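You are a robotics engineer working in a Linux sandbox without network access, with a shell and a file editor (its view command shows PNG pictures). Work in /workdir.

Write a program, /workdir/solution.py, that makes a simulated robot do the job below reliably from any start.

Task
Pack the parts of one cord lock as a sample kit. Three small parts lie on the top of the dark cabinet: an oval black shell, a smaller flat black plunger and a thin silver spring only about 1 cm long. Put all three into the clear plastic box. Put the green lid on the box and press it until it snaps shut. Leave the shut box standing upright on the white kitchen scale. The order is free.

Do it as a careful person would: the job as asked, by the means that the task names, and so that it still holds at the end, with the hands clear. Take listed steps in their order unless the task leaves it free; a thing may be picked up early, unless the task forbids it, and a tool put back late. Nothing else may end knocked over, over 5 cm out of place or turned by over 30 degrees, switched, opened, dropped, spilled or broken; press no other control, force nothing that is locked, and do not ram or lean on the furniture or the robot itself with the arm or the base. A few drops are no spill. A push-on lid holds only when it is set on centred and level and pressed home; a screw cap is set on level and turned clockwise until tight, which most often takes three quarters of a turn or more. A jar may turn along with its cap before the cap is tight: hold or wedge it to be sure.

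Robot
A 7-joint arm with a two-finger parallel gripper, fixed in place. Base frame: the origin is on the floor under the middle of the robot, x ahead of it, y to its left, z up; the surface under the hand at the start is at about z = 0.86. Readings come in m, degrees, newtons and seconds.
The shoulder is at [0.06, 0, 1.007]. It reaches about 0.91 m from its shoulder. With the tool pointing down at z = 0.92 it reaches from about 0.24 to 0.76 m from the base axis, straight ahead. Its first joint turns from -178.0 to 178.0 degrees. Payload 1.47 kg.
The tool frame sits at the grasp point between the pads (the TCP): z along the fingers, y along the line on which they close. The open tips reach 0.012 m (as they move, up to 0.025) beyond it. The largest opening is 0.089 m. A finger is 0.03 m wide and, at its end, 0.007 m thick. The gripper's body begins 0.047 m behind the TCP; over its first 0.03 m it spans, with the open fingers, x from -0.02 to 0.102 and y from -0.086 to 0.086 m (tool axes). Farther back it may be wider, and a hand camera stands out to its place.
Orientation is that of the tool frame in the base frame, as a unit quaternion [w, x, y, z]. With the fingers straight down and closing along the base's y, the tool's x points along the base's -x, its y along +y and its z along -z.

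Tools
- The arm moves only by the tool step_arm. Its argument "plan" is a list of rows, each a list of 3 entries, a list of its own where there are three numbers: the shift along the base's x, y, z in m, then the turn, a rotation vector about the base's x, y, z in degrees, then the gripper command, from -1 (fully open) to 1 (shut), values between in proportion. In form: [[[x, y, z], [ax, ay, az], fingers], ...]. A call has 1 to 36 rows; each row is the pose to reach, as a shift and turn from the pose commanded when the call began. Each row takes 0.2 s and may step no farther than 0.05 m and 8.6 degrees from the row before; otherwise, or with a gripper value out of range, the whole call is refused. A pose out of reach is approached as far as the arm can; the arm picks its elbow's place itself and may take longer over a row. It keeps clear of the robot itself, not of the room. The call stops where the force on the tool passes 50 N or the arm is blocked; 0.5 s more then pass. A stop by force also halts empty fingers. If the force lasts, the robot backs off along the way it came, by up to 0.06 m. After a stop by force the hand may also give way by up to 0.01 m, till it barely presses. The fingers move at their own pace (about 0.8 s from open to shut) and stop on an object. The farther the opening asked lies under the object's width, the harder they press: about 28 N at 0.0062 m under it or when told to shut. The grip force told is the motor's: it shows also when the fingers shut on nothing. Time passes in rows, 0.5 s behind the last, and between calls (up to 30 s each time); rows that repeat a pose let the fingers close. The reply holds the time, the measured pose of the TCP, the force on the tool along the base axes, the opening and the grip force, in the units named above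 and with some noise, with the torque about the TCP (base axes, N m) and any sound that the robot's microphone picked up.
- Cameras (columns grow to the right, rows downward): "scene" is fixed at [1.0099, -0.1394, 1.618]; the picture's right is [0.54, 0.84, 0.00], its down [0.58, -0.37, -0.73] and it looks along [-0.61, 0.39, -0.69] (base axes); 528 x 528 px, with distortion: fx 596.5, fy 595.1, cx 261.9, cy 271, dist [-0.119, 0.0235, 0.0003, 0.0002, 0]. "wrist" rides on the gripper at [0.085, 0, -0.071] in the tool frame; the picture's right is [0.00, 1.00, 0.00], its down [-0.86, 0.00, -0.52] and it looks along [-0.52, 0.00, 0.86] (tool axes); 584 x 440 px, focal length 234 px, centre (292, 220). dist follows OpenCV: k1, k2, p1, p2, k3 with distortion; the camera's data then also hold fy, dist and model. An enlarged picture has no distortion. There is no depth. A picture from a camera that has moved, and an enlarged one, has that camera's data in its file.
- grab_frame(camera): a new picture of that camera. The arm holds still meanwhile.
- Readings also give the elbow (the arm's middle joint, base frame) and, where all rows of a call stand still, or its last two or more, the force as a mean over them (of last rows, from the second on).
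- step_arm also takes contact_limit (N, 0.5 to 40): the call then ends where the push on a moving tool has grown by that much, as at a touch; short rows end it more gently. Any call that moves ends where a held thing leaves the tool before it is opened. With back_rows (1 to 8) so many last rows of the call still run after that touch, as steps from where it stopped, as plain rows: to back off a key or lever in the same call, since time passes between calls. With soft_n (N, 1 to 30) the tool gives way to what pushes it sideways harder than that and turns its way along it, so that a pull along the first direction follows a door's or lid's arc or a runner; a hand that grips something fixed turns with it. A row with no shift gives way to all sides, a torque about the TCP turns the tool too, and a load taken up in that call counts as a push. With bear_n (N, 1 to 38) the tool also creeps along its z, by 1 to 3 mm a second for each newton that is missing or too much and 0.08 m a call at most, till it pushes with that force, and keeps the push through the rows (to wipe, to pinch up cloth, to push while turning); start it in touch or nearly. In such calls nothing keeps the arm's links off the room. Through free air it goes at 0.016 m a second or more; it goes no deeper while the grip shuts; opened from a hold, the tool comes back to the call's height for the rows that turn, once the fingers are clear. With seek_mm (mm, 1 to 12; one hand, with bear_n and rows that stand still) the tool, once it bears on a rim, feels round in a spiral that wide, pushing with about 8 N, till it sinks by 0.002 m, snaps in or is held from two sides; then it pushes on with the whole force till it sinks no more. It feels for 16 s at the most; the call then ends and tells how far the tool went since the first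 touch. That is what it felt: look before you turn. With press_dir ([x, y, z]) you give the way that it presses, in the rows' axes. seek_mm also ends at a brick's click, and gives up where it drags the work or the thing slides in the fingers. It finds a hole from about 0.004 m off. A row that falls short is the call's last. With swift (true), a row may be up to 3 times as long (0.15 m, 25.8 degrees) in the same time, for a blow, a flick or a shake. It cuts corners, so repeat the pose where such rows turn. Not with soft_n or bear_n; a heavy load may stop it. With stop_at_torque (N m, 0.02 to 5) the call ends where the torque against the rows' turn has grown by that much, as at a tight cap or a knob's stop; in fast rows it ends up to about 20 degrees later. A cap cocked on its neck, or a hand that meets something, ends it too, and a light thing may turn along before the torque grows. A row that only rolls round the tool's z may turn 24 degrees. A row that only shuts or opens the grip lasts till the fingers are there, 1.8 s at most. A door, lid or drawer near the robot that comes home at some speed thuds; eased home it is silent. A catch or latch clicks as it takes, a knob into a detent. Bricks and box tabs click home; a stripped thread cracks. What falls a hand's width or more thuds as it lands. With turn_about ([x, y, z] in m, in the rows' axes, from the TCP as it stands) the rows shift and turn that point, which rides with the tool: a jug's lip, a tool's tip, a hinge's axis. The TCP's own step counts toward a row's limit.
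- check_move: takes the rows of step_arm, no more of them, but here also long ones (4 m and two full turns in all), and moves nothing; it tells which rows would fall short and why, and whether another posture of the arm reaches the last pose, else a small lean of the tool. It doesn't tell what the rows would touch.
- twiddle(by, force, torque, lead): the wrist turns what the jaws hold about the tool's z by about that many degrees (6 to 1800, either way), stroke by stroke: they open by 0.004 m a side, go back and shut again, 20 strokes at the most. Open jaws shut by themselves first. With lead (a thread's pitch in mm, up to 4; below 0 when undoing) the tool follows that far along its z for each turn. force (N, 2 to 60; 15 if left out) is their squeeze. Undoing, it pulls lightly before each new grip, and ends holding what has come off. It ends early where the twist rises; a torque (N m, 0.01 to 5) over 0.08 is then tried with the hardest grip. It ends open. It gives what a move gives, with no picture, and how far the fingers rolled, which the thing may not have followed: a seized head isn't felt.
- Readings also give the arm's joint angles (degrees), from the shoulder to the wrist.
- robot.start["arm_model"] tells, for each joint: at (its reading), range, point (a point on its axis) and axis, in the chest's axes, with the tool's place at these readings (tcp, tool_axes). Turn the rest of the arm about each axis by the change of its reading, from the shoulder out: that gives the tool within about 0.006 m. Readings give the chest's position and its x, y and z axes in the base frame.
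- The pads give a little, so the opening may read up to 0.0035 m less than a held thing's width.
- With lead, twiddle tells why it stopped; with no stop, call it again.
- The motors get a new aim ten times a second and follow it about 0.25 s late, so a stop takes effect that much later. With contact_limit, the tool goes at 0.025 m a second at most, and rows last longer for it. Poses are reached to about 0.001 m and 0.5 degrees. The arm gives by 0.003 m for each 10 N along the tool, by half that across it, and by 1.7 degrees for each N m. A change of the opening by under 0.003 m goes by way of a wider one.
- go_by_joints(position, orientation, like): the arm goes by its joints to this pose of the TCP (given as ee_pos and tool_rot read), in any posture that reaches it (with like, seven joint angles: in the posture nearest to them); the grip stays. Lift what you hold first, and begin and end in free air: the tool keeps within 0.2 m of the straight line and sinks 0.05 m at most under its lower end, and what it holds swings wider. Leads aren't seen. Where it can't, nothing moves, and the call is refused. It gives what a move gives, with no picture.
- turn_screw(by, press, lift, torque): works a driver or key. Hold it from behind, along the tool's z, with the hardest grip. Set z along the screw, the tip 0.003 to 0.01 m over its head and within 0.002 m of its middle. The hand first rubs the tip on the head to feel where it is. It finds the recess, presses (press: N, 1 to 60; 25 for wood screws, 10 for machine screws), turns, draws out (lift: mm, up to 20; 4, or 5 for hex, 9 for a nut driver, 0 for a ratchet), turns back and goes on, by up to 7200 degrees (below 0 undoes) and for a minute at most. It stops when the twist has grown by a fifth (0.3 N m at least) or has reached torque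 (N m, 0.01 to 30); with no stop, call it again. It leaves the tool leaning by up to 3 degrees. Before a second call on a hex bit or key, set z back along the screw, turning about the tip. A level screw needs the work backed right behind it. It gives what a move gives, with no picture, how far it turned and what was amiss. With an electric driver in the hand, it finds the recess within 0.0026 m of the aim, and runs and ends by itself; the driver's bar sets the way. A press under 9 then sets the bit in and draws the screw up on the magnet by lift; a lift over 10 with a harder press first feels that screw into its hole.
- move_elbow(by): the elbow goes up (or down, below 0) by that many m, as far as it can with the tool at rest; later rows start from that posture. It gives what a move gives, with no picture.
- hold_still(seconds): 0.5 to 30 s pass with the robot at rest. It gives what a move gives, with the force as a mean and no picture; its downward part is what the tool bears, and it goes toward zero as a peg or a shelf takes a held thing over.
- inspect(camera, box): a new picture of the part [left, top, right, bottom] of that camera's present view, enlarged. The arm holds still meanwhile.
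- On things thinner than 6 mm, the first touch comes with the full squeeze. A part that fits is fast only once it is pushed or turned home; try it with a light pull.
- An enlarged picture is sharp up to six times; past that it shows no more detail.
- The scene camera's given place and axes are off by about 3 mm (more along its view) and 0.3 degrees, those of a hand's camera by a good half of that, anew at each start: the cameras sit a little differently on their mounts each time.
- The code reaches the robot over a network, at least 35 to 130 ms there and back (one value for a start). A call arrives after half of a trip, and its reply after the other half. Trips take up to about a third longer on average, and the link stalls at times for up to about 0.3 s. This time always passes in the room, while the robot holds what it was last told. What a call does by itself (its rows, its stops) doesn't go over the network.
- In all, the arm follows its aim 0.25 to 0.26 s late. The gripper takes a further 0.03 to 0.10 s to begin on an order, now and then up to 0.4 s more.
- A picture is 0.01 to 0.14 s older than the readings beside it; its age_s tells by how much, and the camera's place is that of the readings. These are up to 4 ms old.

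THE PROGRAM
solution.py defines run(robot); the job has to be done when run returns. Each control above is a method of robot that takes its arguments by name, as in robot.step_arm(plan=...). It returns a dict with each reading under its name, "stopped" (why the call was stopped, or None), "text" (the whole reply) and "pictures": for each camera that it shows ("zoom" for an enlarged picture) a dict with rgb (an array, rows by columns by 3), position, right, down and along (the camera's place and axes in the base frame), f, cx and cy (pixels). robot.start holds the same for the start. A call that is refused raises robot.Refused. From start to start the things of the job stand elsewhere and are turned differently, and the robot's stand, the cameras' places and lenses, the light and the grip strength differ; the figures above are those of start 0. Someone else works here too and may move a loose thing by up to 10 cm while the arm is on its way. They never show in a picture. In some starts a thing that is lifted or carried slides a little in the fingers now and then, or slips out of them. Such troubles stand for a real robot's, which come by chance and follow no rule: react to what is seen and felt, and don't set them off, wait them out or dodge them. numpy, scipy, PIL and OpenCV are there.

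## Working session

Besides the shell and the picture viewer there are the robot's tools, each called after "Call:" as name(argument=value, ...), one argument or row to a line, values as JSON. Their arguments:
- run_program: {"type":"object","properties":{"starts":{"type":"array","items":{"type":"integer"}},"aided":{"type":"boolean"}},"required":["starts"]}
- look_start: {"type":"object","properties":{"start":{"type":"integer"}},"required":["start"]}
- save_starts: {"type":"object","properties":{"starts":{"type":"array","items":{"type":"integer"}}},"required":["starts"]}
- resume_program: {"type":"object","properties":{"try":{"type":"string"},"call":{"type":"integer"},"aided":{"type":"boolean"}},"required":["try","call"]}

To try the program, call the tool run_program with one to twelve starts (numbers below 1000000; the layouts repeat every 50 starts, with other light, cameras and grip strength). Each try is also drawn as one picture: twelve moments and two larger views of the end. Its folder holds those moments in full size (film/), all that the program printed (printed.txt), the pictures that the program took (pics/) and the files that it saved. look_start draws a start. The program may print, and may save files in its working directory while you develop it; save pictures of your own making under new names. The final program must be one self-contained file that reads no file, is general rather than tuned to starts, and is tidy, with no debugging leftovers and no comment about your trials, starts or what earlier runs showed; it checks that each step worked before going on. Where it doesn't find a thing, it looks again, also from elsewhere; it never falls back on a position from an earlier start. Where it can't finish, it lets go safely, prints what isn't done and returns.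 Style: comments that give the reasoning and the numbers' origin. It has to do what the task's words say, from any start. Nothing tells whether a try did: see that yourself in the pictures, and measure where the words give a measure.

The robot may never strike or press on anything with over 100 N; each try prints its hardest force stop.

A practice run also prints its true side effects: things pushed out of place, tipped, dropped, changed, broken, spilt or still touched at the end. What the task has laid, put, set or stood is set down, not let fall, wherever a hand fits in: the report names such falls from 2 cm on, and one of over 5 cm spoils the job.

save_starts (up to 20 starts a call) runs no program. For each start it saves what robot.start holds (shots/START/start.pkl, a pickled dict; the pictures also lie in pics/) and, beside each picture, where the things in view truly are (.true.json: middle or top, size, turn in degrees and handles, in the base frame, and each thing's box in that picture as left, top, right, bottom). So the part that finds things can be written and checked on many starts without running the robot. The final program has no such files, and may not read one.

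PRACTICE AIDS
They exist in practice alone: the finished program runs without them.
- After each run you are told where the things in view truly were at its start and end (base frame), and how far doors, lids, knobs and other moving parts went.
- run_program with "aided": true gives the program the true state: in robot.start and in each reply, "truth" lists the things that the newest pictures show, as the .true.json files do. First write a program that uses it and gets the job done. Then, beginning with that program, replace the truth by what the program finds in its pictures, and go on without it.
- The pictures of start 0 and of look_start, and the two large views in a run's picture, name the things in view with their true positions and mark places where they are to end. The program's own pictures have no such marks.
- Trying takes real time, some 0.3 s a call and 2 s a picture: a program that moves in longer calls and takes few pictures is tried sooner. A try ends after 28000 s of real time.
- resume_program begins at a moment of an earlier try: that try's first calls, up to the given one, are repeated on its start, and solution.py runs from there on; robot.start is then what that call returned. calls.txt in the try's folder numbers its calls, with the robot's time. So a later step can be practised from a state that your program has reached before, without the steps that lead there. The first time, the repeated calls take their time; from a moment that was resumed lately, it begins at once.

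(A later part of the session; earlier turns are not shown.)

```bash
cd /workdir/dev && cat p0_head.py p1_geom.py p2_vision.py
```

```text
import collections
import contextlib
import itertools

import cv2
import numpy as np
from scipy import fft, ndimage, optimize, spatial
from scipy.spatial.transform import Rotation

# ------------------------------------------------------------------ robot and things
UP = np.array([0.0, 0.0, 1.0])
SHOULDER = np.array([0.06, 0.0, 1.007])
TABLE_Z = 0.86          # the task's figure for the cabinet top; every descent ends by touch
FULL_OPEN = 0.0885      # opening at gripper command -1
TIP = 0.025             # reach of the tips beyond the TCP at openings under 0.035
CAMERA = np.array([0.085, 0.0, -0.071])     # wrist camera in the tool frame
CAMERA_LEAN = 31.2      # it looks this many degrees towards the fingers


class Mishap(Exception):
    """A step did not work; the job goes on from a fresh look."""


# ------------------------------------------------------------------ geometry
def wrap(angle, period=360.0):
    return (angle + period / 2) % period - period / 2


def unit(heading):
    return np.array([np.cos(np.radians(heading)), np.sin(np.radians(heading)), 0.0])


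def heading_of(vector):
    return float(np.degrees(np.arctan2(vector[1], vector[0])))


def azimuth(point):
    return heading_of(point - SHOULDER)


def at_height(point, z):
    return np.array([point[0], point[1], z])


def flat_distance(a, b):
    return float(np.hypot(a[0] - b[0], a[1] - b[1]))


class Pose:
    """A tool pose. With the fingers down, heading is the way to the camera (the tool's x);
    pitch then swings the fingers towards the camera's side, roll towards the tool's y."""

    def __init__(self, p, heading, pitch=0.0, roll=0.0):
        self.p, self.heading, self.pitch, self.roll = np.array(p, float), heading, pitch, roll
        down = np.column_stack([unit(heading), unit(heading - 90), -UP])
        self.R = down @ Rotation.from_euler("YX", [pitch, -roll], degrees=True).as_matrix()

    @staticmethod
    def from_reading(reply):
        w, x, y, z = reply["tool_rot"]
        matrix = np.diag([1, -1, -1]) @ Rotation.from_quat([x, y, z, w]).as_matrix()
        yaw, pitch, roll = Rotation.from_matrix(matrix).as_euler("ZYX", degrees=True)
        return Pose(reply["ee_pos"], -yaw, pitch, -roll)

    def at(self, p):
        return Pose(p, self.heading, self.pitch, self.roll)

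    def shifted(self, shift):
        return self.at(self.p + shift)

    def blend(self, other, f):
        return Pose(self.p + f * (other.p - self.p), self.heading + f * (other.heading - self.heading),
                    self.pitch + f * (other.pitch - self.pitch), self.roll + f * (other.roll - self.roll))

    def turn_to(self, other):
        return Rotation.from_matrix(other.R @ self.R.T).as_rotvec(degrees=True)

    def world(self, points):
        return self.p + np.asarray(points) @ self.R.T

    def local(self, points):
        return (np.asarray(points) - self.p) @ self.R


class View:
    """One picture with its camera."""

    def __init__(self, picture):
        self.rgb = np.ascontiguousarray(picture["rgb"])
        self.height, self.width = self.rgb.shape[:2]
        self.position = np.array(picture["position"], float)
        self.axes = np.array([picture["right"], picture["down"], picture["along"]], float)
        self.f, self.fy = picture["f"], picture.get("fy", picture["f"])
        self.cx, self.cy = picture["cx"], picture["cy"]
        self.dist = picture.get("dist")

    def project(self, points):
        """Pixel of each point; far outside the picture for points behind the camera."""
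        q = (np.asarray(points) - self.position) @ self.axes.T
        depth = np.maximum(q[..., 2], 1e-3)
        x, y = q[..., 0] / depth, q[..., 1] / depth
        if self.dist is not None:
            k1, k2, p1, p2, k3 = self.dist
            r2 = np.minimum(x * x + y * y, 1.0)     # the polynomial folds back outside the field of view
            k = 1 + r2 * (k1 + r2 * (k2 + r2 * k3))
            x, y = (x * k + 2 * p1 * x * y + p2 * (r2 + 2 * x * x),
                    y * k + 2 * p2 * x * y + p1 * (r2 + 2 * y * y))
        return self.f * x + self.cx, self.fy * y + self.cy

    def sample(self, points, step=0.0):
        """Colours at the points, smoothed for a grid of that step, and which points are in the picture."""
        u, v = self.project(points)
        rgb = self.rgb.astype("f4")
        pixels = step * self.f / np.linalg.norm(points.reshape(-1, 3).mean(axis=0) - self.position)
        if pixels > 1.2:
            rgb = cv2.GaussianBlur(rgb, (0, 0), 0.4 * pixels)
        flat = [np.clip(c, -9, 9999).reshape(len(c), -1).astype("f4") for c in (u, v)]
        colours = cv2.remap(rgb, *flat, cv2.INTER_LINEAR, borderMode=cv2.BORDER_REPLICATE)
        return colours.reshape(points.shape), (u > 0) & (u < self.width - 1) & (v > 0) & (v < self.height - 1)


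class Plan:
    """A square of a level plane, redrawn from a picture as if seen from straight above.
    Columns run along the base's x, rows along its y."""

    def __init__(self, view, centre, half, step):
        self.view, self.centre, self.step = view, np.array(centre, float), step
        self.middle = int(half / step)
        rows, columns = np.mgrid[:2 * self.middle + 1, :2 * self.middle + 1]
        self.points = self.place(columns, rows)
        self.rgb, self.seen = view.sample(self.points, step)

    def place(self, column, row):
        offset = np.stack([column - self.middle, row - self.middle, np.zeros_like(row)], axis=-1)
        return self.centre + offset * self.step


class Frame:
    """The top of a thing; its own x runs along its length. It lies level unless `up` tells otherwise."""

    def __init__(self, centre, heading, length=0.0, width=0.0, up=UP):
        self.centre, self.heading, self.length, self.width = np.array(centre, float), heading, length, width
        along = unit(heading) - UP * (unit(heading) @ up) / up[2]
        self.up, self.along = up, along / np.linalg.norm(along)
        self.across = np.cross(up, self.along)
        self.tilt = float(np.degrees(np.arccos(min(up[2], 1.0))))
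        self.highest = self.centre[2] + (abs(self.along[2]) * length + abs(self.across[2]) * width) / 2

    def world(self, x, y=0.0):
        return self.centre + np.multiply.outer(x, self.along) + np.multiply.outer(y, self.across)

    def local(self, points):
        """Along and across, as seen from above."""
        offset = np.asarray(points) - self.centre
        return offset @ unit(self.heading), offset @ unit(self.heading + 90)

    def moved(self, centre, heading, up=UP):
        return Frame(centre, heading, self.length, self.width, up)

    def raised(self, height):
        return self.moved(self.centre + UP * height, self.heading)

    def grid(self, step):
        """Points all over it, at most a step apart."""
        x, y = np.meshgrid(*(np.linspace(-size / 2, size / 2, int(size / step) + 2) for size in (self.length, self.width)))
        return self.world(x.ravel(), y.ravel())

    def covers(self, points, margin=0.0):
        x, y = self.local(points)
        return (abs(x) < self.length / 2 + margin) & (abs(y) < self.width / 2 + margin)


# ------------------------------------------------------------------ seeing the large things
def tones(rgb):
    """Log colours: their differences do not depend on exposure or colour cast. The offset tames dark grain."""
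    return np.log(rgb + 12.0)


def greenness(rgb):
    tone = tones(rgb)
    return tone[..., 1] - np.maximum(tone[..., 0], tone[..., 2])


def is_wood(rgb):
    """Dark and reddish. The pink floor is as red but far lighter, walls are grey, beige in shade is yellower."""
    red, green, blue = np.moveaxis(rgb, -1, 0)
    steps_down = -np.diff(tones(rgb))       # red to green, green to blue
    return ((red > 1.22 * green) & (red > 1.3 * blue) & (red > 22) & (red + green + blue < 250)
            & (steps_down[..., 0] > 1.1 * steps_down[..., 1]))


def best_fit(plan, layers, headings, allowed=True):
    """Slide and turn a shape over a plan. Each layer is a field with the shape's points and their weights,
    as complex numbers; the weights turn `order` times as fast as the shape. Returns score, place and heading."""
    cells = len(plan.seen)
    size = [fft.next_fast_len(cells + int(abs(layers[0][1]).max() / plan.step) + 1)] * 2      # nothing wraps round
    spectra = [fft.fft2(layer[0].astype("c8"), size) for layer in layers]
    best = 0.0, plan.centre, 0.0
    for heading in headings:
        turn, product = np.exp(1j * np.radians(heading)), 0.0
        for spectrum, (_, points, weights, order) in zip(spectra, layers):
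            places, kernel = np.round(points * turn / plan.step), np.zeros(size, "c8")
            np.add.at(kernel, (places.imag.astype(int), places.real.astype(int)), weights * turn ** order)
            product += spectrum * fft.fft2(kernel).conj()
        score = allowed * fft.ifft2(product).real[:cells, :cells]
        if score.max() > best[0]:
            best = float(score.max()), plan.points.reshape(-1, 3)[score.argmax()], heading
    return best


class Outline:
    """The top edge of a thing: a rounded rectangle, as points with outward normals (complex numbers)."""

    def __init__(self, name, length, width, corner, share, green=False):
        self.name, self.length, self.width, self.green = name, length, width, green
        self.share = share      # this much of it must fit in a close picture
        a, b = length / 2 - corner, width / 2 - corner
        hubs = [complex(a, b), complex(-a, b), complex(-a, -b), complex(a, -b)]
        points, normals, weights = [], [], []
        for k, hub in enumerate(hubs):
            arc = np.exp(0.5j * np.pi * (k + np.linspace(0, 1, 8)))
            side = np.linspace(hub, hubs[(k + 1) % 4], int(abs(hub - hubs[(k + 1) % 4]) / 0.004))[1:-1]
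            points += [*(hub + corner * arc), *(side + corner * arc[-1])]
            normals += [*arc, *np.full(len(side), arc[-1])]
            # Each corner and each side counts an eighth, or any two long lines would pass for the thing.
            weights += [*np.full(8, 1 / 64), *np.full(len(side), 1 / 8 / len(side))]
        self.points, self.normals, self.weights = np.array(points), np.array(normals), np.array(weights)

    def match(self, view, around, half, allowed=None):
        """Best place in a square of the plane through `around`, and the share of the outline that has
        an edge along it there. Edges count by direction alone, since the clear box is lighter than
        the wood but darker than the scale."""
        plan = Plan(view, around, half + self.length / 2, 0.0025)
        tone = cv2.GaussianBlur(tones(plan.rgb), (0, 0), 1.0)
        slope = np.gradient(tone, axis=1) + 1j * np.gradient(tone, axis=0)
        power = (abs(slope) ** 2).sum(-1)
        field = (slope ** 2).sum(-1) / (power + 0.012 ** 2)     # squaring drops the sign; under 0.012 a cell is grain
        if self is BOX:     # clear plastic never makes as hard an edge as the white scale does
            field /= 1 + (ndimage.maximum_filter(power, 5) / 0.8 ** 2) ** 2
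        green = greenness(plan.rgb)
        field *= ndimage.binary_erosion(plan.seen & (self.green | (green < 0.2)), iterations=3)
        wanted = plan.seen if allowed is None else plan.seen & allowed(plan.points)
        if self is not SCALE:       # the lid may lie on the scale
            wanted = wanted & ((cv2.blur(green, (20, 20)) > 0.1) == self.green)
        score, centre, heading = best_fit(plan, [(field, self.points, self.normals ** 2 * self.weights, 2)],
                                          range(0, 180, 3), wanted)
        return score, Frame(centre, heading, self.length, self.width)

    def refine(self, view, frame, tilting=False):
        """Fit the outline to the outermost sharp edge near it. Its apparent size gives its height, and
        its apparent shape its tilt. Returns the share of it that fits within 1 mm, and the better frame."""
        share = 0.0
        for window in (0.02, 0.015, 0.01) * tilting + (0.006, 0.004, 0.002):
            offsets = np.arange(window, -window, -0.0002)
            strip = self.points[:, None, None] + self.normals[:, None, None] * (
                offsets[:, None] + 1j * np.linspace(-0.0015, 0.0015, 5))
            rgb, seen = view.sample(frame.world(strip.real, strip.imag))
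            rgb = rgb.mean(axis=2)
            profile = np.clip(greenness(rgb), 0, 0.25)[..., None] if self.green else tones(rgb)
            slope = np.linalg.norm(ndimage.gaussian_filter1d(profile, 2.5, axis=1, order=1), axis=-1) / 0.2
            peaks = (slope == ndimage.maximum_filter1d(slope, 15, axis=1)) & (slope > 0.04)    # per mm
            peaks[:, [0, -1]] = False
            found = peaks.any(axis=1) & seen.all(axis=(1, 2)) & (self.green | (greenness(rgb).min(axis=1) < 0.2))
            if found.mean() < 0.25:
                return 0.0, frame
            edge = offsets[peaks.argmax(axis=1)][found]
            # How far each point seems to move outwards for a small shift and turn of the thing.
            points = frame.world(self.points.real, self.points.imag)[found]
            normals = frame.world(self.normals.real, self.normals.imag)[found] - frame.centre
            rays = points - view.position
            pull = normals - np.outer((normals * rays).sum(axis=1) / (rays @ frame.up), frame.up)
            model = np.hstack([pull, np.cross(points - frame.centre, pull) * (tilting, tilting, 1)])
            fit = optimize.least_squares(lambda q: model @ q - edge, np.zeros(6), lambda q: model, x_scale="jac",
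                                         loss="cauchy", f_scale=max(window / 12, 0.0005))
            share = self.weights[found] @ (abs(fit.fun) < 0.001)
            turn = Rotation.from_rotvec(fit.x[3:] * (tilting, tilting, 1))
            if turn.apply(frame.up)[2] < 0.5 or np.linalg.norm(fit.x[:3]) > 0.1:
                return 0.0, frame
            frame = frame.moved(frame.centre + fit.x[:3], heading_of(turn.apply(frame.along)), turn.apply(frame.up))
        return share, frame


BOX = Outline("box", 0.162, 0.090, 0.025, 0.75)
LID = Outline("lid", 0.170, 0.098, 0.029, 0.6, green=True)
SCALE = Outline("scale", 0.220, 0.170, 0.018, 0.5)       # the box hides part of its edge


def way_to_wood(views):
    """The direction from the shoulder to the largest patch of wood within reach at the cabinet's height."""
    plans = [Plan(view, at_height(SHOULDER, TABLE_Z), 0.85, 0.005) for view in views]
    labels, count = ndimage.label(ndimage.binary_opening(
        np.any([is_wood(plan.rgb) & plan.seen for plan in plans], axis=0), iterations=4))
    if not count:
        return 0.0
    return azimuth(plans[0].points[labels == np.bincount(labels[labels > 0]).argmax()].mean(axis=0))


def find_cabinet(views, length=0.92, width=0.52):
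    """The cabinet's top, with `across` pointing at the wall behind it, or None: the rectangle that holds most
    wood, and along which that most often meets something lighter in a sharp edge. Glare has no such edge."""
    wood, edges = False, 0.0
    for view in views:
        plan = Plan(view, at_height(SHOULDER, TABLE_Z), 1.27, 0.005)
        shown = ndimage.binary_opening(is_wood(plan.rgb) & plan.seen, iterations=2)
        light = cv2.GaussianBlur(tones(plan.rgb).mean(axis=-1), (0, 0), 1.0)
        slope = np.gradient(light, axis=1) + 1j * np.gradient(light, axis=0)
        slope *= ndimage.binary_dilation(shown, iterations=5) & ndimage.binary_erosion(plan.seen, iterations=3)
        wood, edges = wood | shown, edges + slope * abs(slope) / (abs(slope) ** 2 + 0.12 ** 2) / len(views)
    sides = [(normal, normal * (out / 2 + 1j * along))
             for normal, out, size in ((1, length, width), (-1, length, width), (1j, width, length), (-1j, width, length))
             for along in np.arange(-size / 2, size / 2, plan.step)]
    normals, border = np.array(sides).T
    inside = Frame(np.zeros(3), 0.0, length - 0.02, width - 0.02).grid(0.02) @ (1, 1j, 0)
    # A metre of edge counts 1, and a top full of wood 4.
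    layers = [(edges, border, normals * plan.step, 1), (wood, inside, 4 / len(inside), 0)]
    rough = best_fit(plan, layers, range(0, 180, 2))[2]
    score, centre, heading = best_fit(plan, layers, rough + np.arange(-2, 2.1, 0.25))
    if score < 2.0:
        return None
    return Frame(centre, heading + 180 * (unit(heading + 90) @ (centre - SHOULDER) < 0), length, width)


def find_clutter(cabinet, overviews, scene):
    """Points of the cabinet's top where something stands: no picture shows wood there.
    Glare, and the stretched image of a tall thing, lie elsewhere in each."""
    points = cabinet.world(*np.meshgrid(*(np.arange(0.015 - size / 2, size / 2 - 0.012, 0.005)
                                          for size in (cabinet.length, cabinet.width))))
    wood, shown = np.zeros((2, *points.shape[:2]), bool)
    for view in [*overviews, scene]:
        rgb, seen = view.sample(points, 0.005)
        wood |= seen & is_wood(rgb)
        if view is not scene:
            shown |= seen & (view.project(points)[1] < 255)       # the open fingers begin at this row
    return points[ndimage.binary_opening(shown & ~wood, np.ones((6, 6)))]       # 30 mm: larger than the parts
```

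```bash
cd /workdir/dev && cat p3_parts.py p4_arm.py
```

```text
# ------------------------------------------------------------------ seeing the small parts
PARTS = ("spring", "shell", "plunger")


class Part(Frame):
    def __init__(self, centre, heading, length, width):
        super().__init__(centre, heading, length, width)
        # Shell 22 x 15 mm, plunger 16 x 12 mm, spring 12 x 3 mm; blur adds about 1 mm.
        self.kind = "shell" if length > 0.0205 else "plunger" if width > 0.0062 else "spring"


def find_parts(view, around, half, on_wood):
    """Small sharp things on a plain ground in the plane through `around`. All three are greyer
    than the wood, which their shadows are not; on a light ground the black ones are far darker."""
    plan = Plan(view, around, half, 0.0005)
    tone = cv2.GaussianBlur(tones(plan.rgb), (0, 0), 1.0)
    light, red = tone.mean(axis=-1), cv2.GaussianBlur(tone[..., 0] - tone[..., 2], (0, 0), 0.7)
    sharpness = np.hypot(*np.gradient(light)) / 0.5     # per mm: 0.02 on wood, over 0.2 on a part

    def ground(channel):        # the median over 40 mm, twice the largest part
        coarse = cv2.resize(channel, None, fx=0.2, fy=0.2, interpolation=cv2.INTER_AREA)
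        return cv2.resize(ndimage.median_filter(coarse, 17), channel.shape[::-1])

    contrast = ground(red) - red
    if not on_wood:
        dark = ground(light) - light
        gleam = ndimage.maximum_filter(-dark, 5) > 0.2      # the plastic's highlights are as grey, but light
        contrast = np.maximum(0.35 * dark, 2 * contrast * ~gleam)
    # Cutting at half the local peak keeps grey streaks of the grain from joining a part.
    odd = contrast > np.clip(0.5 * ndimage.maximum_filter(contrast, 41), 0.1, 0.17)
    odd = ndimage.binary_fill_holes(ndimage.binary_closing(odd, iterations=2))
    labels, _ = ndimage.label(ndimage.binary_opening(odd))
    parts = []
    for label, (rows, columns) in enumerate(ndimage.find_objects(labels), 1):
        if min(rows.start, columns.start) < 14:
            continue
        window = np.s_[rows.start - 14:rows.stop + 14, columns.start - 14:columns.stop + 14]
        blob = labels[window] == label
        if not 60 < blob.sum() < 1700 or not plan.seen[window].all():       # 15 to 425 square mm
            continue
        distance = ndimage.distance_transform_edt(~blob)
        ring = (distance > 3) & (distance < 14)
        ring_red, ring_light = red[window][ring], light[window][ring]
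        mixed = (abs(ring_red - np.median(ring_red)) > 0.13) | (abs(ring_light - np.median(ring_light)) > 0.6)
        if mixed.mean() > 0.25 or np.percentile(sharpness[window][blob], 85) < (0.1 if on_wood else 0.04):
            continue        # a corner of something large, or a soft stain
        cells = np.argwhere(blob)[:, ::-1]
        axes = np.linalg.eigh(np.cov(cells.T))[1]
        width, length = (np.ptp(cells @ axes, axis=0) + 1) * plan.step
        if 0.008 < length < 0.028 and width < 0.021:
            column, row = cells.mean(axis=0) + (columns.start - 14, rows.start - 14)
            parts.append(Part(plan.place(column, row), heading_of(axes[:, 1]), length, width))
    return parts


def has_coils(view, part):
    """In a close picture the brightness along a spring ripples by 10 %, along a gleaming edge by 1 %."""
    x, y = np.meshgrid(np.arange(-0.005, 0.005, 0.0002), np.arange(-0.001, 0.0011, 0.0002))
    line = tones(view.sample(part.world(x, y))[0]).mean(axis=(0, 2))
    return np.std(ndimage.gaussian_filter1d(line, 0.8) - ndimage.gaussian_filter1d(line, 4)) > 0.035


# ------------------------------------------------------------------ the arm
def facing(heading, point):
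    """The same heading, counted from straight outwards, so that turns never cross the wrist's stop."""
    return azimuth(point) + wrap(heading - azimuth(point))


def in_reach(pose, spare=0.01):
    """By the arm model, the wrist's hinge lies 0.247 m behind the TCP and 0.076 m off the tool's axis,
    and the arm spans 0.649 m to it. Nearer than 0.19 m the arm meets itself."""
    offset = pose.world([0, 0, -0.247]) - SHOULDER
    along = offset @ pose.R[:, 2]
    aside = np.sqrt(max(offset @ offset - along ** 2, 0.0))
    return np.hypot(along, aside - 0.076) < 0.649 - spare and np.hypot(*offset[:2]) > 0.19


def hull(opening):
    """Points on the hand in the tool frame, as slices (x from, x to, half width, z) measured in pictures of it."""
    half = opening / 2
    slices = [(-0.015, 0.015, half + 0.007, TIP), (-0.016, 0.016, half + 0.015, 0.016),        # fingers
              (-0.016, 0.016, half + 0.017, -0.015), (-0.014, 0.014, half + 0.035, -0.032),
              (-0.008, 0.008, min(half + 0.051, 0.087), -0.043),                                # knuckles
              (-0.023, 0.03, 0.053, -0.047), (-0.057, 0.035, 0.053, -0.082),                    # body
              (0.075, 0.112, 0.015, -0.064), (0.04, 0.112, 0.015, -0.095),                      # camera
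              (-0.057, 0.055, 0.06, -0.16), (-0.055, 0.055, 0.055, -0.3)]                       # wrist
    return np.array([(x, y, z) for back, front, side, z in slices
                     for x in np.linspace(back, front, 4) for y in np.linspace(-side, side, 5)])


def steps(start, poses, stride, turn=8.0):
    """Rows from start through the poses, none longer than stride metres or turn degrees."""
    rows = []
    for pose in poses:
        angle = abs(pose.heading - start.heading) + np.hypot(pose.pitch - start.pitch, pose.roll - start.roll)
        count = int(max(np.linalg.norm(pose.p - start.p) / stride, angle / turn) - 1e-6) + 1
        rows += [start.blend(pose, (k + 1) / count) for k in range(count)]
        start = pose
    return rows


class Arm:
    """`pose` is the pose last commanded, from which all rows count; `measured` lies within 1.5 mm of it."""

    def __init__(self, robot):
        self.robot = robot
        self.opening = FULL_OPEN        # as commanded; `width` is what the fingers read
        self.snapped = False
        self.read(robot.start)
        self.pose = self.measured

    def read(self, reply):
        pose = Pose.from_reading(reply)
        middle = azimuth(pose.p) - reply["joint angles"][6]     # tells which way the wrist is wound
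        self.measured = Pose(pose.p, middle + wrap(pose.heading - middle), pose.pitch, pose.roll)
        self.width = reply["grip_width"]
        self.snapped |= "snap" in str(reply.get("heard"))

    def run(self, rows, **options):
        """Follow the rows. True if they ended at a touch; any other stop is a mishap."""
        fingers = float(np.clip(1 - 2 * self.opening / FULL_OPEN, -1, 1))
        size = 36 if abs(rows[-1].heading - self.pose.heading) < 120 else 20    # under half a turn a call
        for first in range(0, len(rows), size):
            part, start = rows[first:first + size], self.pose
            plan = [[(row.p - start.p).tolist(), start.turn_to(row).tolist(), fingers] for row in part]
            try:
                reply = self.robot.step_arm(plan=plan, **options)
            except self.robot.Refused as refusal:
                raise Mishap(f"a move was refused ({refusal})") from refusal
            self.read(reply)
            self.pose, stopped = part[-1], reply["stopped"]
            if stopped and "as much as was asked" in stopped:       # the command stays on the rows' line
                self.pose = min(steps(start, part, 0.0002), key=lambda row: np.linalg.norm(row.p - self.measured.p))
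                return True
            if stopped:
                self.pose = self.measured
                raise Mishap(f"the arm {stopped.split(';')[0]}")
        # Small errors are mostly the joints' sticking and differ with each move; large ones are real.
        error = self.measured.p - self.pose.p
        if np.linalg.norm(error) > 0.004 or np.linalg.norm(self.pose.turn_to(self.measured)) > 1.5:
            self.pose = self.measured
        else:
            self.pose = self.pose.shifted(0.2 * error)
        return False

    def move(self, poses, stride=0.04):
        rows = steps(self.pose, poses, stride)
        self.run(rows + rows[-1:] * 2)

    def rise(self, height):
        self.move([self.pose.shifted(UP * height)], 0.01)

    def grip(self, opening):
        self.opening = opening
        self.run([self.pose] * 3)

    def feel(self, goal, slow=0.008, beyond=0.005, force=1.5):
        """Go down to the goal until something is touched: at 25 mm/s, and from `slow` above it at 5 mm/s,
        at which the arm's lag of 0.25 s adds only about 2 N. Returns how far above the goal that was."""
        near = goal.shifted(UP * min(slow, self.pose.p[2] - goal.p[2]))
        rows = steps(self.pose, [near], 0.005) + steps(near, [goal.shifted(-UP * beyond)], 0.001)
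        return self.measured.p[2] - goal.p[2] if self.run(rows, contact_limit=force) else -np.inf

    def picture(self):
        return View(self.robot.grab_frame(camera="wrist")["pictures"]["wrist"])

    def close_up(self, point, radius):
        """Enlarged picture of a level patch, kept above row 238, where the fingertips come in."""
        x, y, z = (self.pose.local([point + radius * unit(h) for h in range(0, 360, 30)]) - CAMERA).T
        sine, cosine = np.sin(np.radians(CAMERA_LEAN)), np.cos(np.radians(CAMERA_LEAN))
        pixels = (292, 220) + 234 * (np.array([y, -x * cosine - z * sine]) / (z * cosine - x * sine)).T
        shape = np.array([584 / 440, 1])
        half = shape * np.clip(max(np.ptp(pixels, axis=0) / 2 / shape), 37, 118)     # 37: six times enlarged
        middle = np.clip((pixels.min(axis=0) + pixels.max(axis=0)) / 2, half, (584, 238) - half)
        box = [int(edge) for edge in (*(middle - half), *(middle + half))]
        return View(self.robot.inspect(camera="wrist", box=box)["pictures"]["zoom"])
```

```bash
cd /workdir/dev && cat p5_room.py
```

```text
# ------------------------------------------------------------------ moving and looking in the room
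SCALE_Z = TABLE_Z + 0.018       # top of the scale
CLUTTER_HEIGHT = 0.28            # other things are taken to be as tall as a large flask
BOX_RIM = 0.060                 # the box's outline above its foot
BOX_FLOOR = 0.003
DROOP = 0.02                    # by which an end of the box may sink if it turns in the fingers
LID_RIM = 0.024                 # the lid's outline above the feet of its two tabs
LID_SEAT = 0.0065               # and above the box's outline when it is on
HEIGHTS = {"scale": [SCALE_Z], "box": [TABLE_Z + BOX_RIM, SCALE_Z + BOX_RIM],
           "lid": [TABLE_Z + LID_RIM, TABLE_Z + BOX_RIM + LID_SEAT, SCALE_Z + BOX_RIM + LID_SEAT]}


class Room:
    """What is known of the cabinet and the things on it, and how the hand gets about among them."""

    def __init__(self, arm):
        self.arm = arm
        self.surveyed = False
        self.cabinet = None
        self.pan = None                 # the scale's weighing pan, with `across` pointing at the wall
        self.things = {}                # name: where it was last seen
        self.clutter = np.zeros((0, 3))     # points under whatever else stands on the cabinet
        self.no_parts = []              # spots that looked like a part from afar but were none
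        self.held = None                # name of what the hand carries, that thing and the hand at the pick
        self.load = np.zeros((0, 3))    # its corners in the tool frame

    def take(self, name, pose, corners):
        self.held, self.load = (name, self.things.pop(name), pose), pose.local(corners)

    def carried(self):
        """Where the held thing is if it has kept its place in the fingers."""
        _, thing, pick = self.held
        pose = self.arm.measured
        return thing.moved(pose.world(pick.local(thing.centre)), thing.heading + pose.heading - pick.heading)

    def leave(self):
        if self.held is not None:
            self.things[self.held[0]] = self.carried()
        self.held, self.load = None, np.zeros((0, 3))

    def past_wall(self, points):
        if self.cabinet is None:
            return -np.inf
        return self.cabinet.local(points)[1].max() - self.cabinet.width / 2 + 0.012      # the edge is known to 8 mm

    def near_clutter(self, points, margin):
        if not len(self.clutter):
            return np.zeros(len(points), bool)
        return spatial.distance.cdist(points[:, :2], self.clutter[::3, :2]).min(axis=1) < margin

    def headroom(self, points, margin, ignore=()):
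        """Least height of the points over the cabinet and the things on it, widened by the margin."""
        ground = TABLE_Z + CLUTTER_HEIGHT * self.near_clutter(points, min(margin, 0.025))
        for name, thing in self.things.items():
            if name not in ignore:      # tops lie up to 4 mm above the outlines
                ground = np.maximum(ground, thing.covers(points, margin) * (thing.highest + 0.004))
        return (points[:, 2] - ground).min()

    def fits(self, pose, opening, margin, name):
        """Whether the hand, at work on the named thing, keeps that far from all the others."""
        return self.headroom(pose.world(hull(opening)), margin, [name]) > -0.001

    def allows(self, pose, opening=0.04, spare=0.01):
        """In reach, with the wrist well off its stop (175 degrees) and the hand off the wall and the clutter."""
        if not in_reach(pose, spare) or abs(pose.heading - azimuth(pose.p)) > 140:
            return False
        points = pose.world(hull(opening))
        low = points[points[:, 2] < TABLE_Z + CLUTTER_HEIGHT + 0.015]
        return self.past_wall(points) < 0 and not self.near_clutter(low, 0.025).any()

    def detour(self, goal):
        """A pose to pass with a load so that, should it slip, it lands on bare wood or in the box: not on
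        the lid, the floor or the scale, least of all on its button, which lies 0.1 m before the pan's middle."""
        pose, load = self.arm.pose, self.carried()
        ends = load.centre, goal.world(pose.local(load.centre))
        bends = np.vstack([np.mean(ends, axis=0), self.cabinet.grid(0.03)])
        reach = max(flat_distance(end, SHOULDER) for end in ends) + 0.02
        bends = bends[(np.hypot(*(bends - SHOULDER).T[:2]) < reach)]
        controls = Frame(self.pan.world(0.0, -0.1), self.pan.heading, SCALE.width, 0.06)
        lengths, cost = [np.hypot(*(bends - end).T[:2]) for end in ends], 0.0
        for end, length in zip(ends, lengths):
            way = np.linspace(end, bends, 25)
            risky = ~self.cabinet.covers(way, -0.02) | controls.covers(way, load.width / 2 + 0.015)
            if "lid" in self.things:
                risky |= self.things["lid"].covers(way, load.width / 2 + 0.015)
            if "box" in self.things:
                risky |= self.things["scale"].covers(way, 0.01) & ~self.things["box"].covers(way)
            cost += length * (1 + 8 * risky.mean(axis=0))
        best = cost.argmin()
        via = pose.blend(goal, lengths[0][best] / (lengths[0][best] + lengths[1][best] + 1e-9))
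        return via.at(at_height(bends[best] - via.R @ pose.local(load.centre), min(pose.p[2], goal.p[2])))

    def travel(self, goal, wary=False):
        """Go to the goal no higher than need be, so that nothing can fall far: 15 mm over whatever
        comes within 35 mm, which covers the corners that the arm cuts. Loads go at 0.1 m/s.
        If wary, the load goes over the scale by touch: it takes 3 N to shift that."""
        arm = self.arm
        shape = np.vstack([hull(max(arm.width, arm.opening)), self.load])
        stops, stride = ([goal], 0.035) if self.held is None else ([self.detour(goal), goal], 0.02)
        path = []
        for pose in [arm.pose] + steps(arm.pose, stops, stride):
            pose = pose.shifted(UP * max(0.015 - self.headroom(pose.world(shape), 0.035), 0.0))
            if self.cabinet is not None:
                pose = pose.shifted(-self.cabinet.across * max(self.past_wall(pose.world(shape)), 0.0))
            for _ in range(30):
                if in_reach(pose):
                    break
                pose = pose.shifted(unit(azimuth(pose.p)) * np.copysign(0.004, 0.4 - flat_distance(pose.p, SHOULDER)))
            path.append(pose)
        z = np.array([pose.p[2] for pose in path])
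        z = np.minimum(np.maximum.accumulate(z), np.maximum.accumulate(z[::-1])[::-1])      # no dips
        path = [pose.at(at_height(pose.p, h)) for pose, h in zip(path, z)] + [goal]
        free = len(path)
        if wary:
            free = max(1, np.argmax([self.things["scale"].covers(pose.world(self.load), 0.03).any() for pose in path]))
        arm.move(path[:free], 0.045)
        if wary and arm.run(steps(arm.pose, path[free:], 0.045), contact_limit=1.5):
            raise Mishap("the box met the scale")

    def viewpoint(self, point, distance, heading=None):
        """A pose with the camera as straight above the point as may be. A pitch of 12 degrees puts
        the point in the middle of the part of the picture that the fingers leave free."""
        outward = azimuth(point)
        wanted = outward if heading is None else heading
        options = itertools.product(np.arange(-0.2, 0.6, 0.01), (0, 0.06, 0.12),
                                    {wanted, (wanted + outward) / 2, outward, outward - 45, outward + 45})
        for back, higher, heading in sorted(options, key=lambda o: abs(o[0]) + 1.5 * o[1] + 0.004 * abs(o[2] - wanted)):
            pitch, roll, _ = np.degrees(np.arctan2(back * unit(heading - outward), distance + higher))
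            pose = Pose(point + UP * (distance + higher) - unit(outward) * back, heading, 12 + pitch, roll)
            pose = pose.shifted(-pose.R @ CAMERA)
            if self.allows(pose, FULL_OPEN):
                return pose
        raise Mishap("there is no place to look from")

    def look(self, point, distance, radius, heading=None):
        self.travel(self.viewpoint(point, distance, heading))
        return self.arm.close_up(point, radius)

    def overview(self, direction, radius):
        """A wide picture from 0.5 m above the cabinet, with the camera looking straight down."""
        self.arm.opening = FULL_OPEN
        pose = Pose(at_height(SHOULDER, TABLE_Z + 0.5) + radius * unit(direction), direction, CAMERA_LEAN)
        self.travel(pose.shifted(-pose.R @ CAMERA))
        return self.arm.picture()

    def survey(self):
        """Find the cabinet, starting towards the wood in the first pictures, then note the large things."""
        start = {name: View(picture) for name, picture in self.arm.robot.start["pictures"].items()}
        direction = way_to_wood(start.values())
        for turn in (0, 25, -25, 60, -60, 100, -100):
            view = self.overview(direction + turn, 0.47)
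            cabinet = find_cabinet([view])
            if cabinet is not None:
                break
        else:
            raise Mishap("the cabinet was not found")
        self.cabinet, self.pan, self.no_parts = cabinet, None, []
        for outline in (SCALE, LID, BOX):
            frame = self.things.get(outline.name) or self.spot(outline, view)
            if frame is not None:
                self.things[outline.name] = frame
        views = [view] + [self.overview_of(along) for along in (0.3, -0.23)]
        self.cabinet = find_cabinet(views) or cabinet
        self.clutter = find_clutter(self.cabinet, views, start["scene"])
        for thing in self.things.values():
            self.explain(thing)
        self.surveyed = True

    def overview_of(self, along):
        middle = self.cabinet.world(along)
        return self.overview(azimuth(middle), np.clip(flat_distance(middle, SHOULDER), 0.42, 0.52))

    def explain(self, thing):
        """What lies under a known thing, or is hidden by it, is no clutter."""
        self.clutter = self.clutter[~thing.covers(self.clutter, 0.045)]

    def may_be(self, outline, points):
        """Whether the thing's outline could be centred there. The box is as high as what it stands on makes it."""
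        free = self.cabinet.covers(points, 0.02)
        if outline is BOX and "scale" in self.things:
            scale = self.things["scale"]
            free &= scale.covers(points, 0.06) if points[0, 0, 2] > HEIGHTS["box"][0] + 0.012 else ~scale.covers(points)
        return free

    def spot(self, outline, view, not_at=()):
        """The likeliest place of a large thing in a wide picture, or None."""
        def allowed(points):
            free = self.may_be(outline, points)
            for place in not_at:
                free &= np.linalg.norm(points - at_height(place, points[0, 0, 2]), axis=-1) > 0.04
            return free

        found = [outline.match(view, at_height(self.cabinet.centre, z), self.cabinet.length / 2, allowed)
                 for z in HEIGHTS[outline.name]]
        score, frame = max(found, key=lambda pair: pair[0])
        return frame if score > 0.45 else None

    def measure(self, outline, view, near):
        """The thing in a close picture, up to 0.12 m from `near`, and whether its outline fits well."""
        heights, fits = np.array(HEIGHTS[outline.name]), []
        for z in heights:
            score, frame = outline.match(view, at_height(near, z), 0.12, lambda points: self.may_be(outline, points))
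            if score > 0.4:
                fits.append((*outline.refine(view, frame), frame))
        if not fits:
            return None, False
        share, fitted, frame = max(fits, key=lambda fit: fit[0])
        z = heights[abs(heights - fitted.centre[2]).argmin()]
        if outline is LID and (share < 0.95 or abs(z - fitted.centre[2]) > 0.006):      # it may lean on something
            tilted_share, tilted = max((outline.refine(view, fit[2], True) for fit in fits), key=lambda fit: fit[0])
            if tilted_share >= max(share, outline.share) and tilted.tilt > 3:
                return tilted, True
        if share < outline.share or abs(z - fitted.centre[2]) > 0.025:
            return frame, False
        if abs(z - fitted.centre[2]) > 0.008 and outline is not SCALE:
            return fitted, True         # it lies on something
        ray = fitted.centre - view.position
        return fitted.moved(view.position + ray * (z - view.position[2]) / ray[2], fitted.heading), True

    def guesses(self, outline):
        """Places worth a close look: where the thing was last seen, then what wide pictures from several
        places suggest. In those the clear box does not show on the white scale, so that is tried as well."""
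        if outline.name in self.things:
            yield self.things[outline.name].centre
        if outline is BOX and "scale" in self.things:
            yield self.things["scale"].centre + UP * BOX_RIM
        tried = []
        for along in (0.0, -0.25, 0.25, 0.0):
            frame = self.spot(outline, self.overview_of(along), tried)
            if frame is not None:
                tried.append(frame.centre)
                yield frame.centre

    def locate(self, outline, distance=0.3, heading=None):
        """A large thing, measured from straight above it, and that picture."""
        for place in self.guesses(outline):
            for _ in range(3):      # follow it if it lies off the picture's middle
                view = self.look(place, distance, outline.length / 2 + 0.05, heading)
                frame, good = self.measure(outline, view, place)
                if good:
                    self.things[outline.name] = frame
                    self.explain(frame)
                if frame is None or flat_distance(frame.centre, place) < 0.03:
                    break
                place = frame.centre
            if good:
                return frame, view
        raise Mishap(f"the {outline.name} was not found")

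    def check_unmoved(self, outline, view):
        """Things can be moved while the arm is on its way, so they are checked at the last moment.
        The hand or the box hides up to half of the outline then."""
        last = self.things[outline.name]
        if outline.refine(view, last)[0] < 0.5:
            score, frame = outline.match(view, last.centre, 0.11, lambda points: self.may_be(outline, points))
            if score > 0.4 and (flat_distance(frame.centre, last.centre) > 0.012
                                or abs(wrap(frame.heading - last.heading, 180)) > 8):
                self.things[outline.name] = frame
                raise Mishap(f"the {outline.name} has been moved")

    def measure_pan(self):
        """The pan lies 0.018 m behind the scale's middle; display and button are on the side away from the wall."""
        scale, _ = self.locate(SCALE, 0.36)
        heading = scale.heading + (180 if scale.along @ self.cabinet.across < 0 else 0)
        self.pan = Frame(scale.centre + 0.018 * unit(heading), heading - 90, 0.146, 0.14)

    def check_scale(self, view):
        pan, self.pan = self.pan, None      # it is measured anew if the check fails
        self.check_unmoved(SCALE, view)
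        self.pan = pan

    def stands_on_pan(self, box):
        return self.pan.covers(box.centre, -0.027) and abs(box.centre[2] - SCALE_Z - BOX_RIM) < 0.008

    def in_the_open(self, point):
        """Whether the hand could stand there turned any way: its fingers need 35 mm, and its knuckles,
        which only the box is high enough to meet, 70 mm."""
        return self.cabinet.covers(point, -0.04) and not any(
            self.things[name].covers(point, margin)
            for name, margin in (("scale", 0.035), ("lid", 0.035), ("box", 0.07)) if name in self.things)

    def free_places(self, lid):
        """Where else on the cabinet the lid could lie, 45 mm clear of all things and of where it is now;
        nearest first."""
        middles = sorted(self.cabinet.grid(0.03), key=lambda middle: flat_distance(middle, lid.centre))
        for middle, turn in itertools.product(middles, (0, 90)):
            place = lid.moved(middle + UP * LID_RIM, lid.heading + turn)
            points = place.grid(0.02)
            if (self.cabinet.covers(points, -0.02).all() and not self.near_clutter(points, 0.05).any()
                    and not any(thing.covers(points, 0.045).any() for thing in self.things.values())):
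                yield place

    def on_wood(self, points, view):
        """Which points of the cabinet's top the picture shows bare, with 4 mm to spare."""
        bare = self.cabinet.covers(points, -0.005)
        for name in HEIGHTS.keys() & self.things.keys():
            thing = self.things[name]
            for z in np.linspace(TABLE_Z, thing.centre[2], 3):
                ray = points - view.position
                bare &= ~thing.covers(view.position + ray * (z - view.position[2]) / ray[..., 2:], 0.004)
        return bare

    def parts_on_cabinet(self, view, around, half):
        parts = find_parts(view, at_height(around, TABLE_Z + 0.003), half, on_wood=True)
        return [part for part in parts
                if self.on_wood(part.centre, view) and not self.near_clutter(part.centre[None], 0.03)[0]]

    def locate_part(self, kinds):
        """One of these parts. Look closely where they were last seen; else go over the cabinet patch by patch,
        nearest first, and then once more from lower down. None if they are nowhere."""
        origin = next((self.things[kind].centre for kind in kinds if kind in self.things), at_height(SHOULDER, TABLE_Z))
        spots = self.cabinet.grid(0.02)
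        spots = spots[(np.linalg.norm(spots - SHOULDER, axis=1) < 0.86) & ~self.near_clutter(spots, 0.08)]
        for distance, radius in ((0.42, 0.14), (0.32, 0.1)):
            left = spots
            while True:
                for kind in kinds:
                    if self.confirm_part(kind):
                        return self.things[kind]
                if len(left) < 4:
                    break
                nearest = left[np.linalg.norm(left - origin, axis=1).argmin()]
                middle = left[np.linalg.norm(left - nearest, axis=1) < 1.1 * radius].mean(axis=0)
                view = self.look(middle, distance, radius)
                for part in self.parts_on_cabinet(view, middle, 1.8 * radius):
                    if all(flat_distance(part.centre, spot) > 0.012 for spot in self.no_parts):
                        self.things[part.kind] = part
                u, v = view.project(left)       # a part is only found whole, so 40 pixels of border don't count
                seen = (abs(u - view.width / 2) < view.width / 2 - 40) & (abs(v - view.height / 2) < view.height / 2 - 40)
                left = left[~seen & (np.linalg.norm(left - nearest, axis=1) > 0.03)]
        return None

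    def confirm_part(self, kind):
        last = self.things.pop(kind, None)
        if last is None:
            return False
        view = self.look(at_height(last.centre, TABLE_Z), 0.2, 0.05)
        for part in sorted(self.parts_on_cabinet(view, last.centre, 0.08),
                           key=lambda part: -flat_distance(part.centre, last.centre)):
            if part.kind != "spring" or has_coils(view, part):
                self.things[part.kind] = part
            else:
                self.no_parts.append(part.centre)
        return kind in self.things
```

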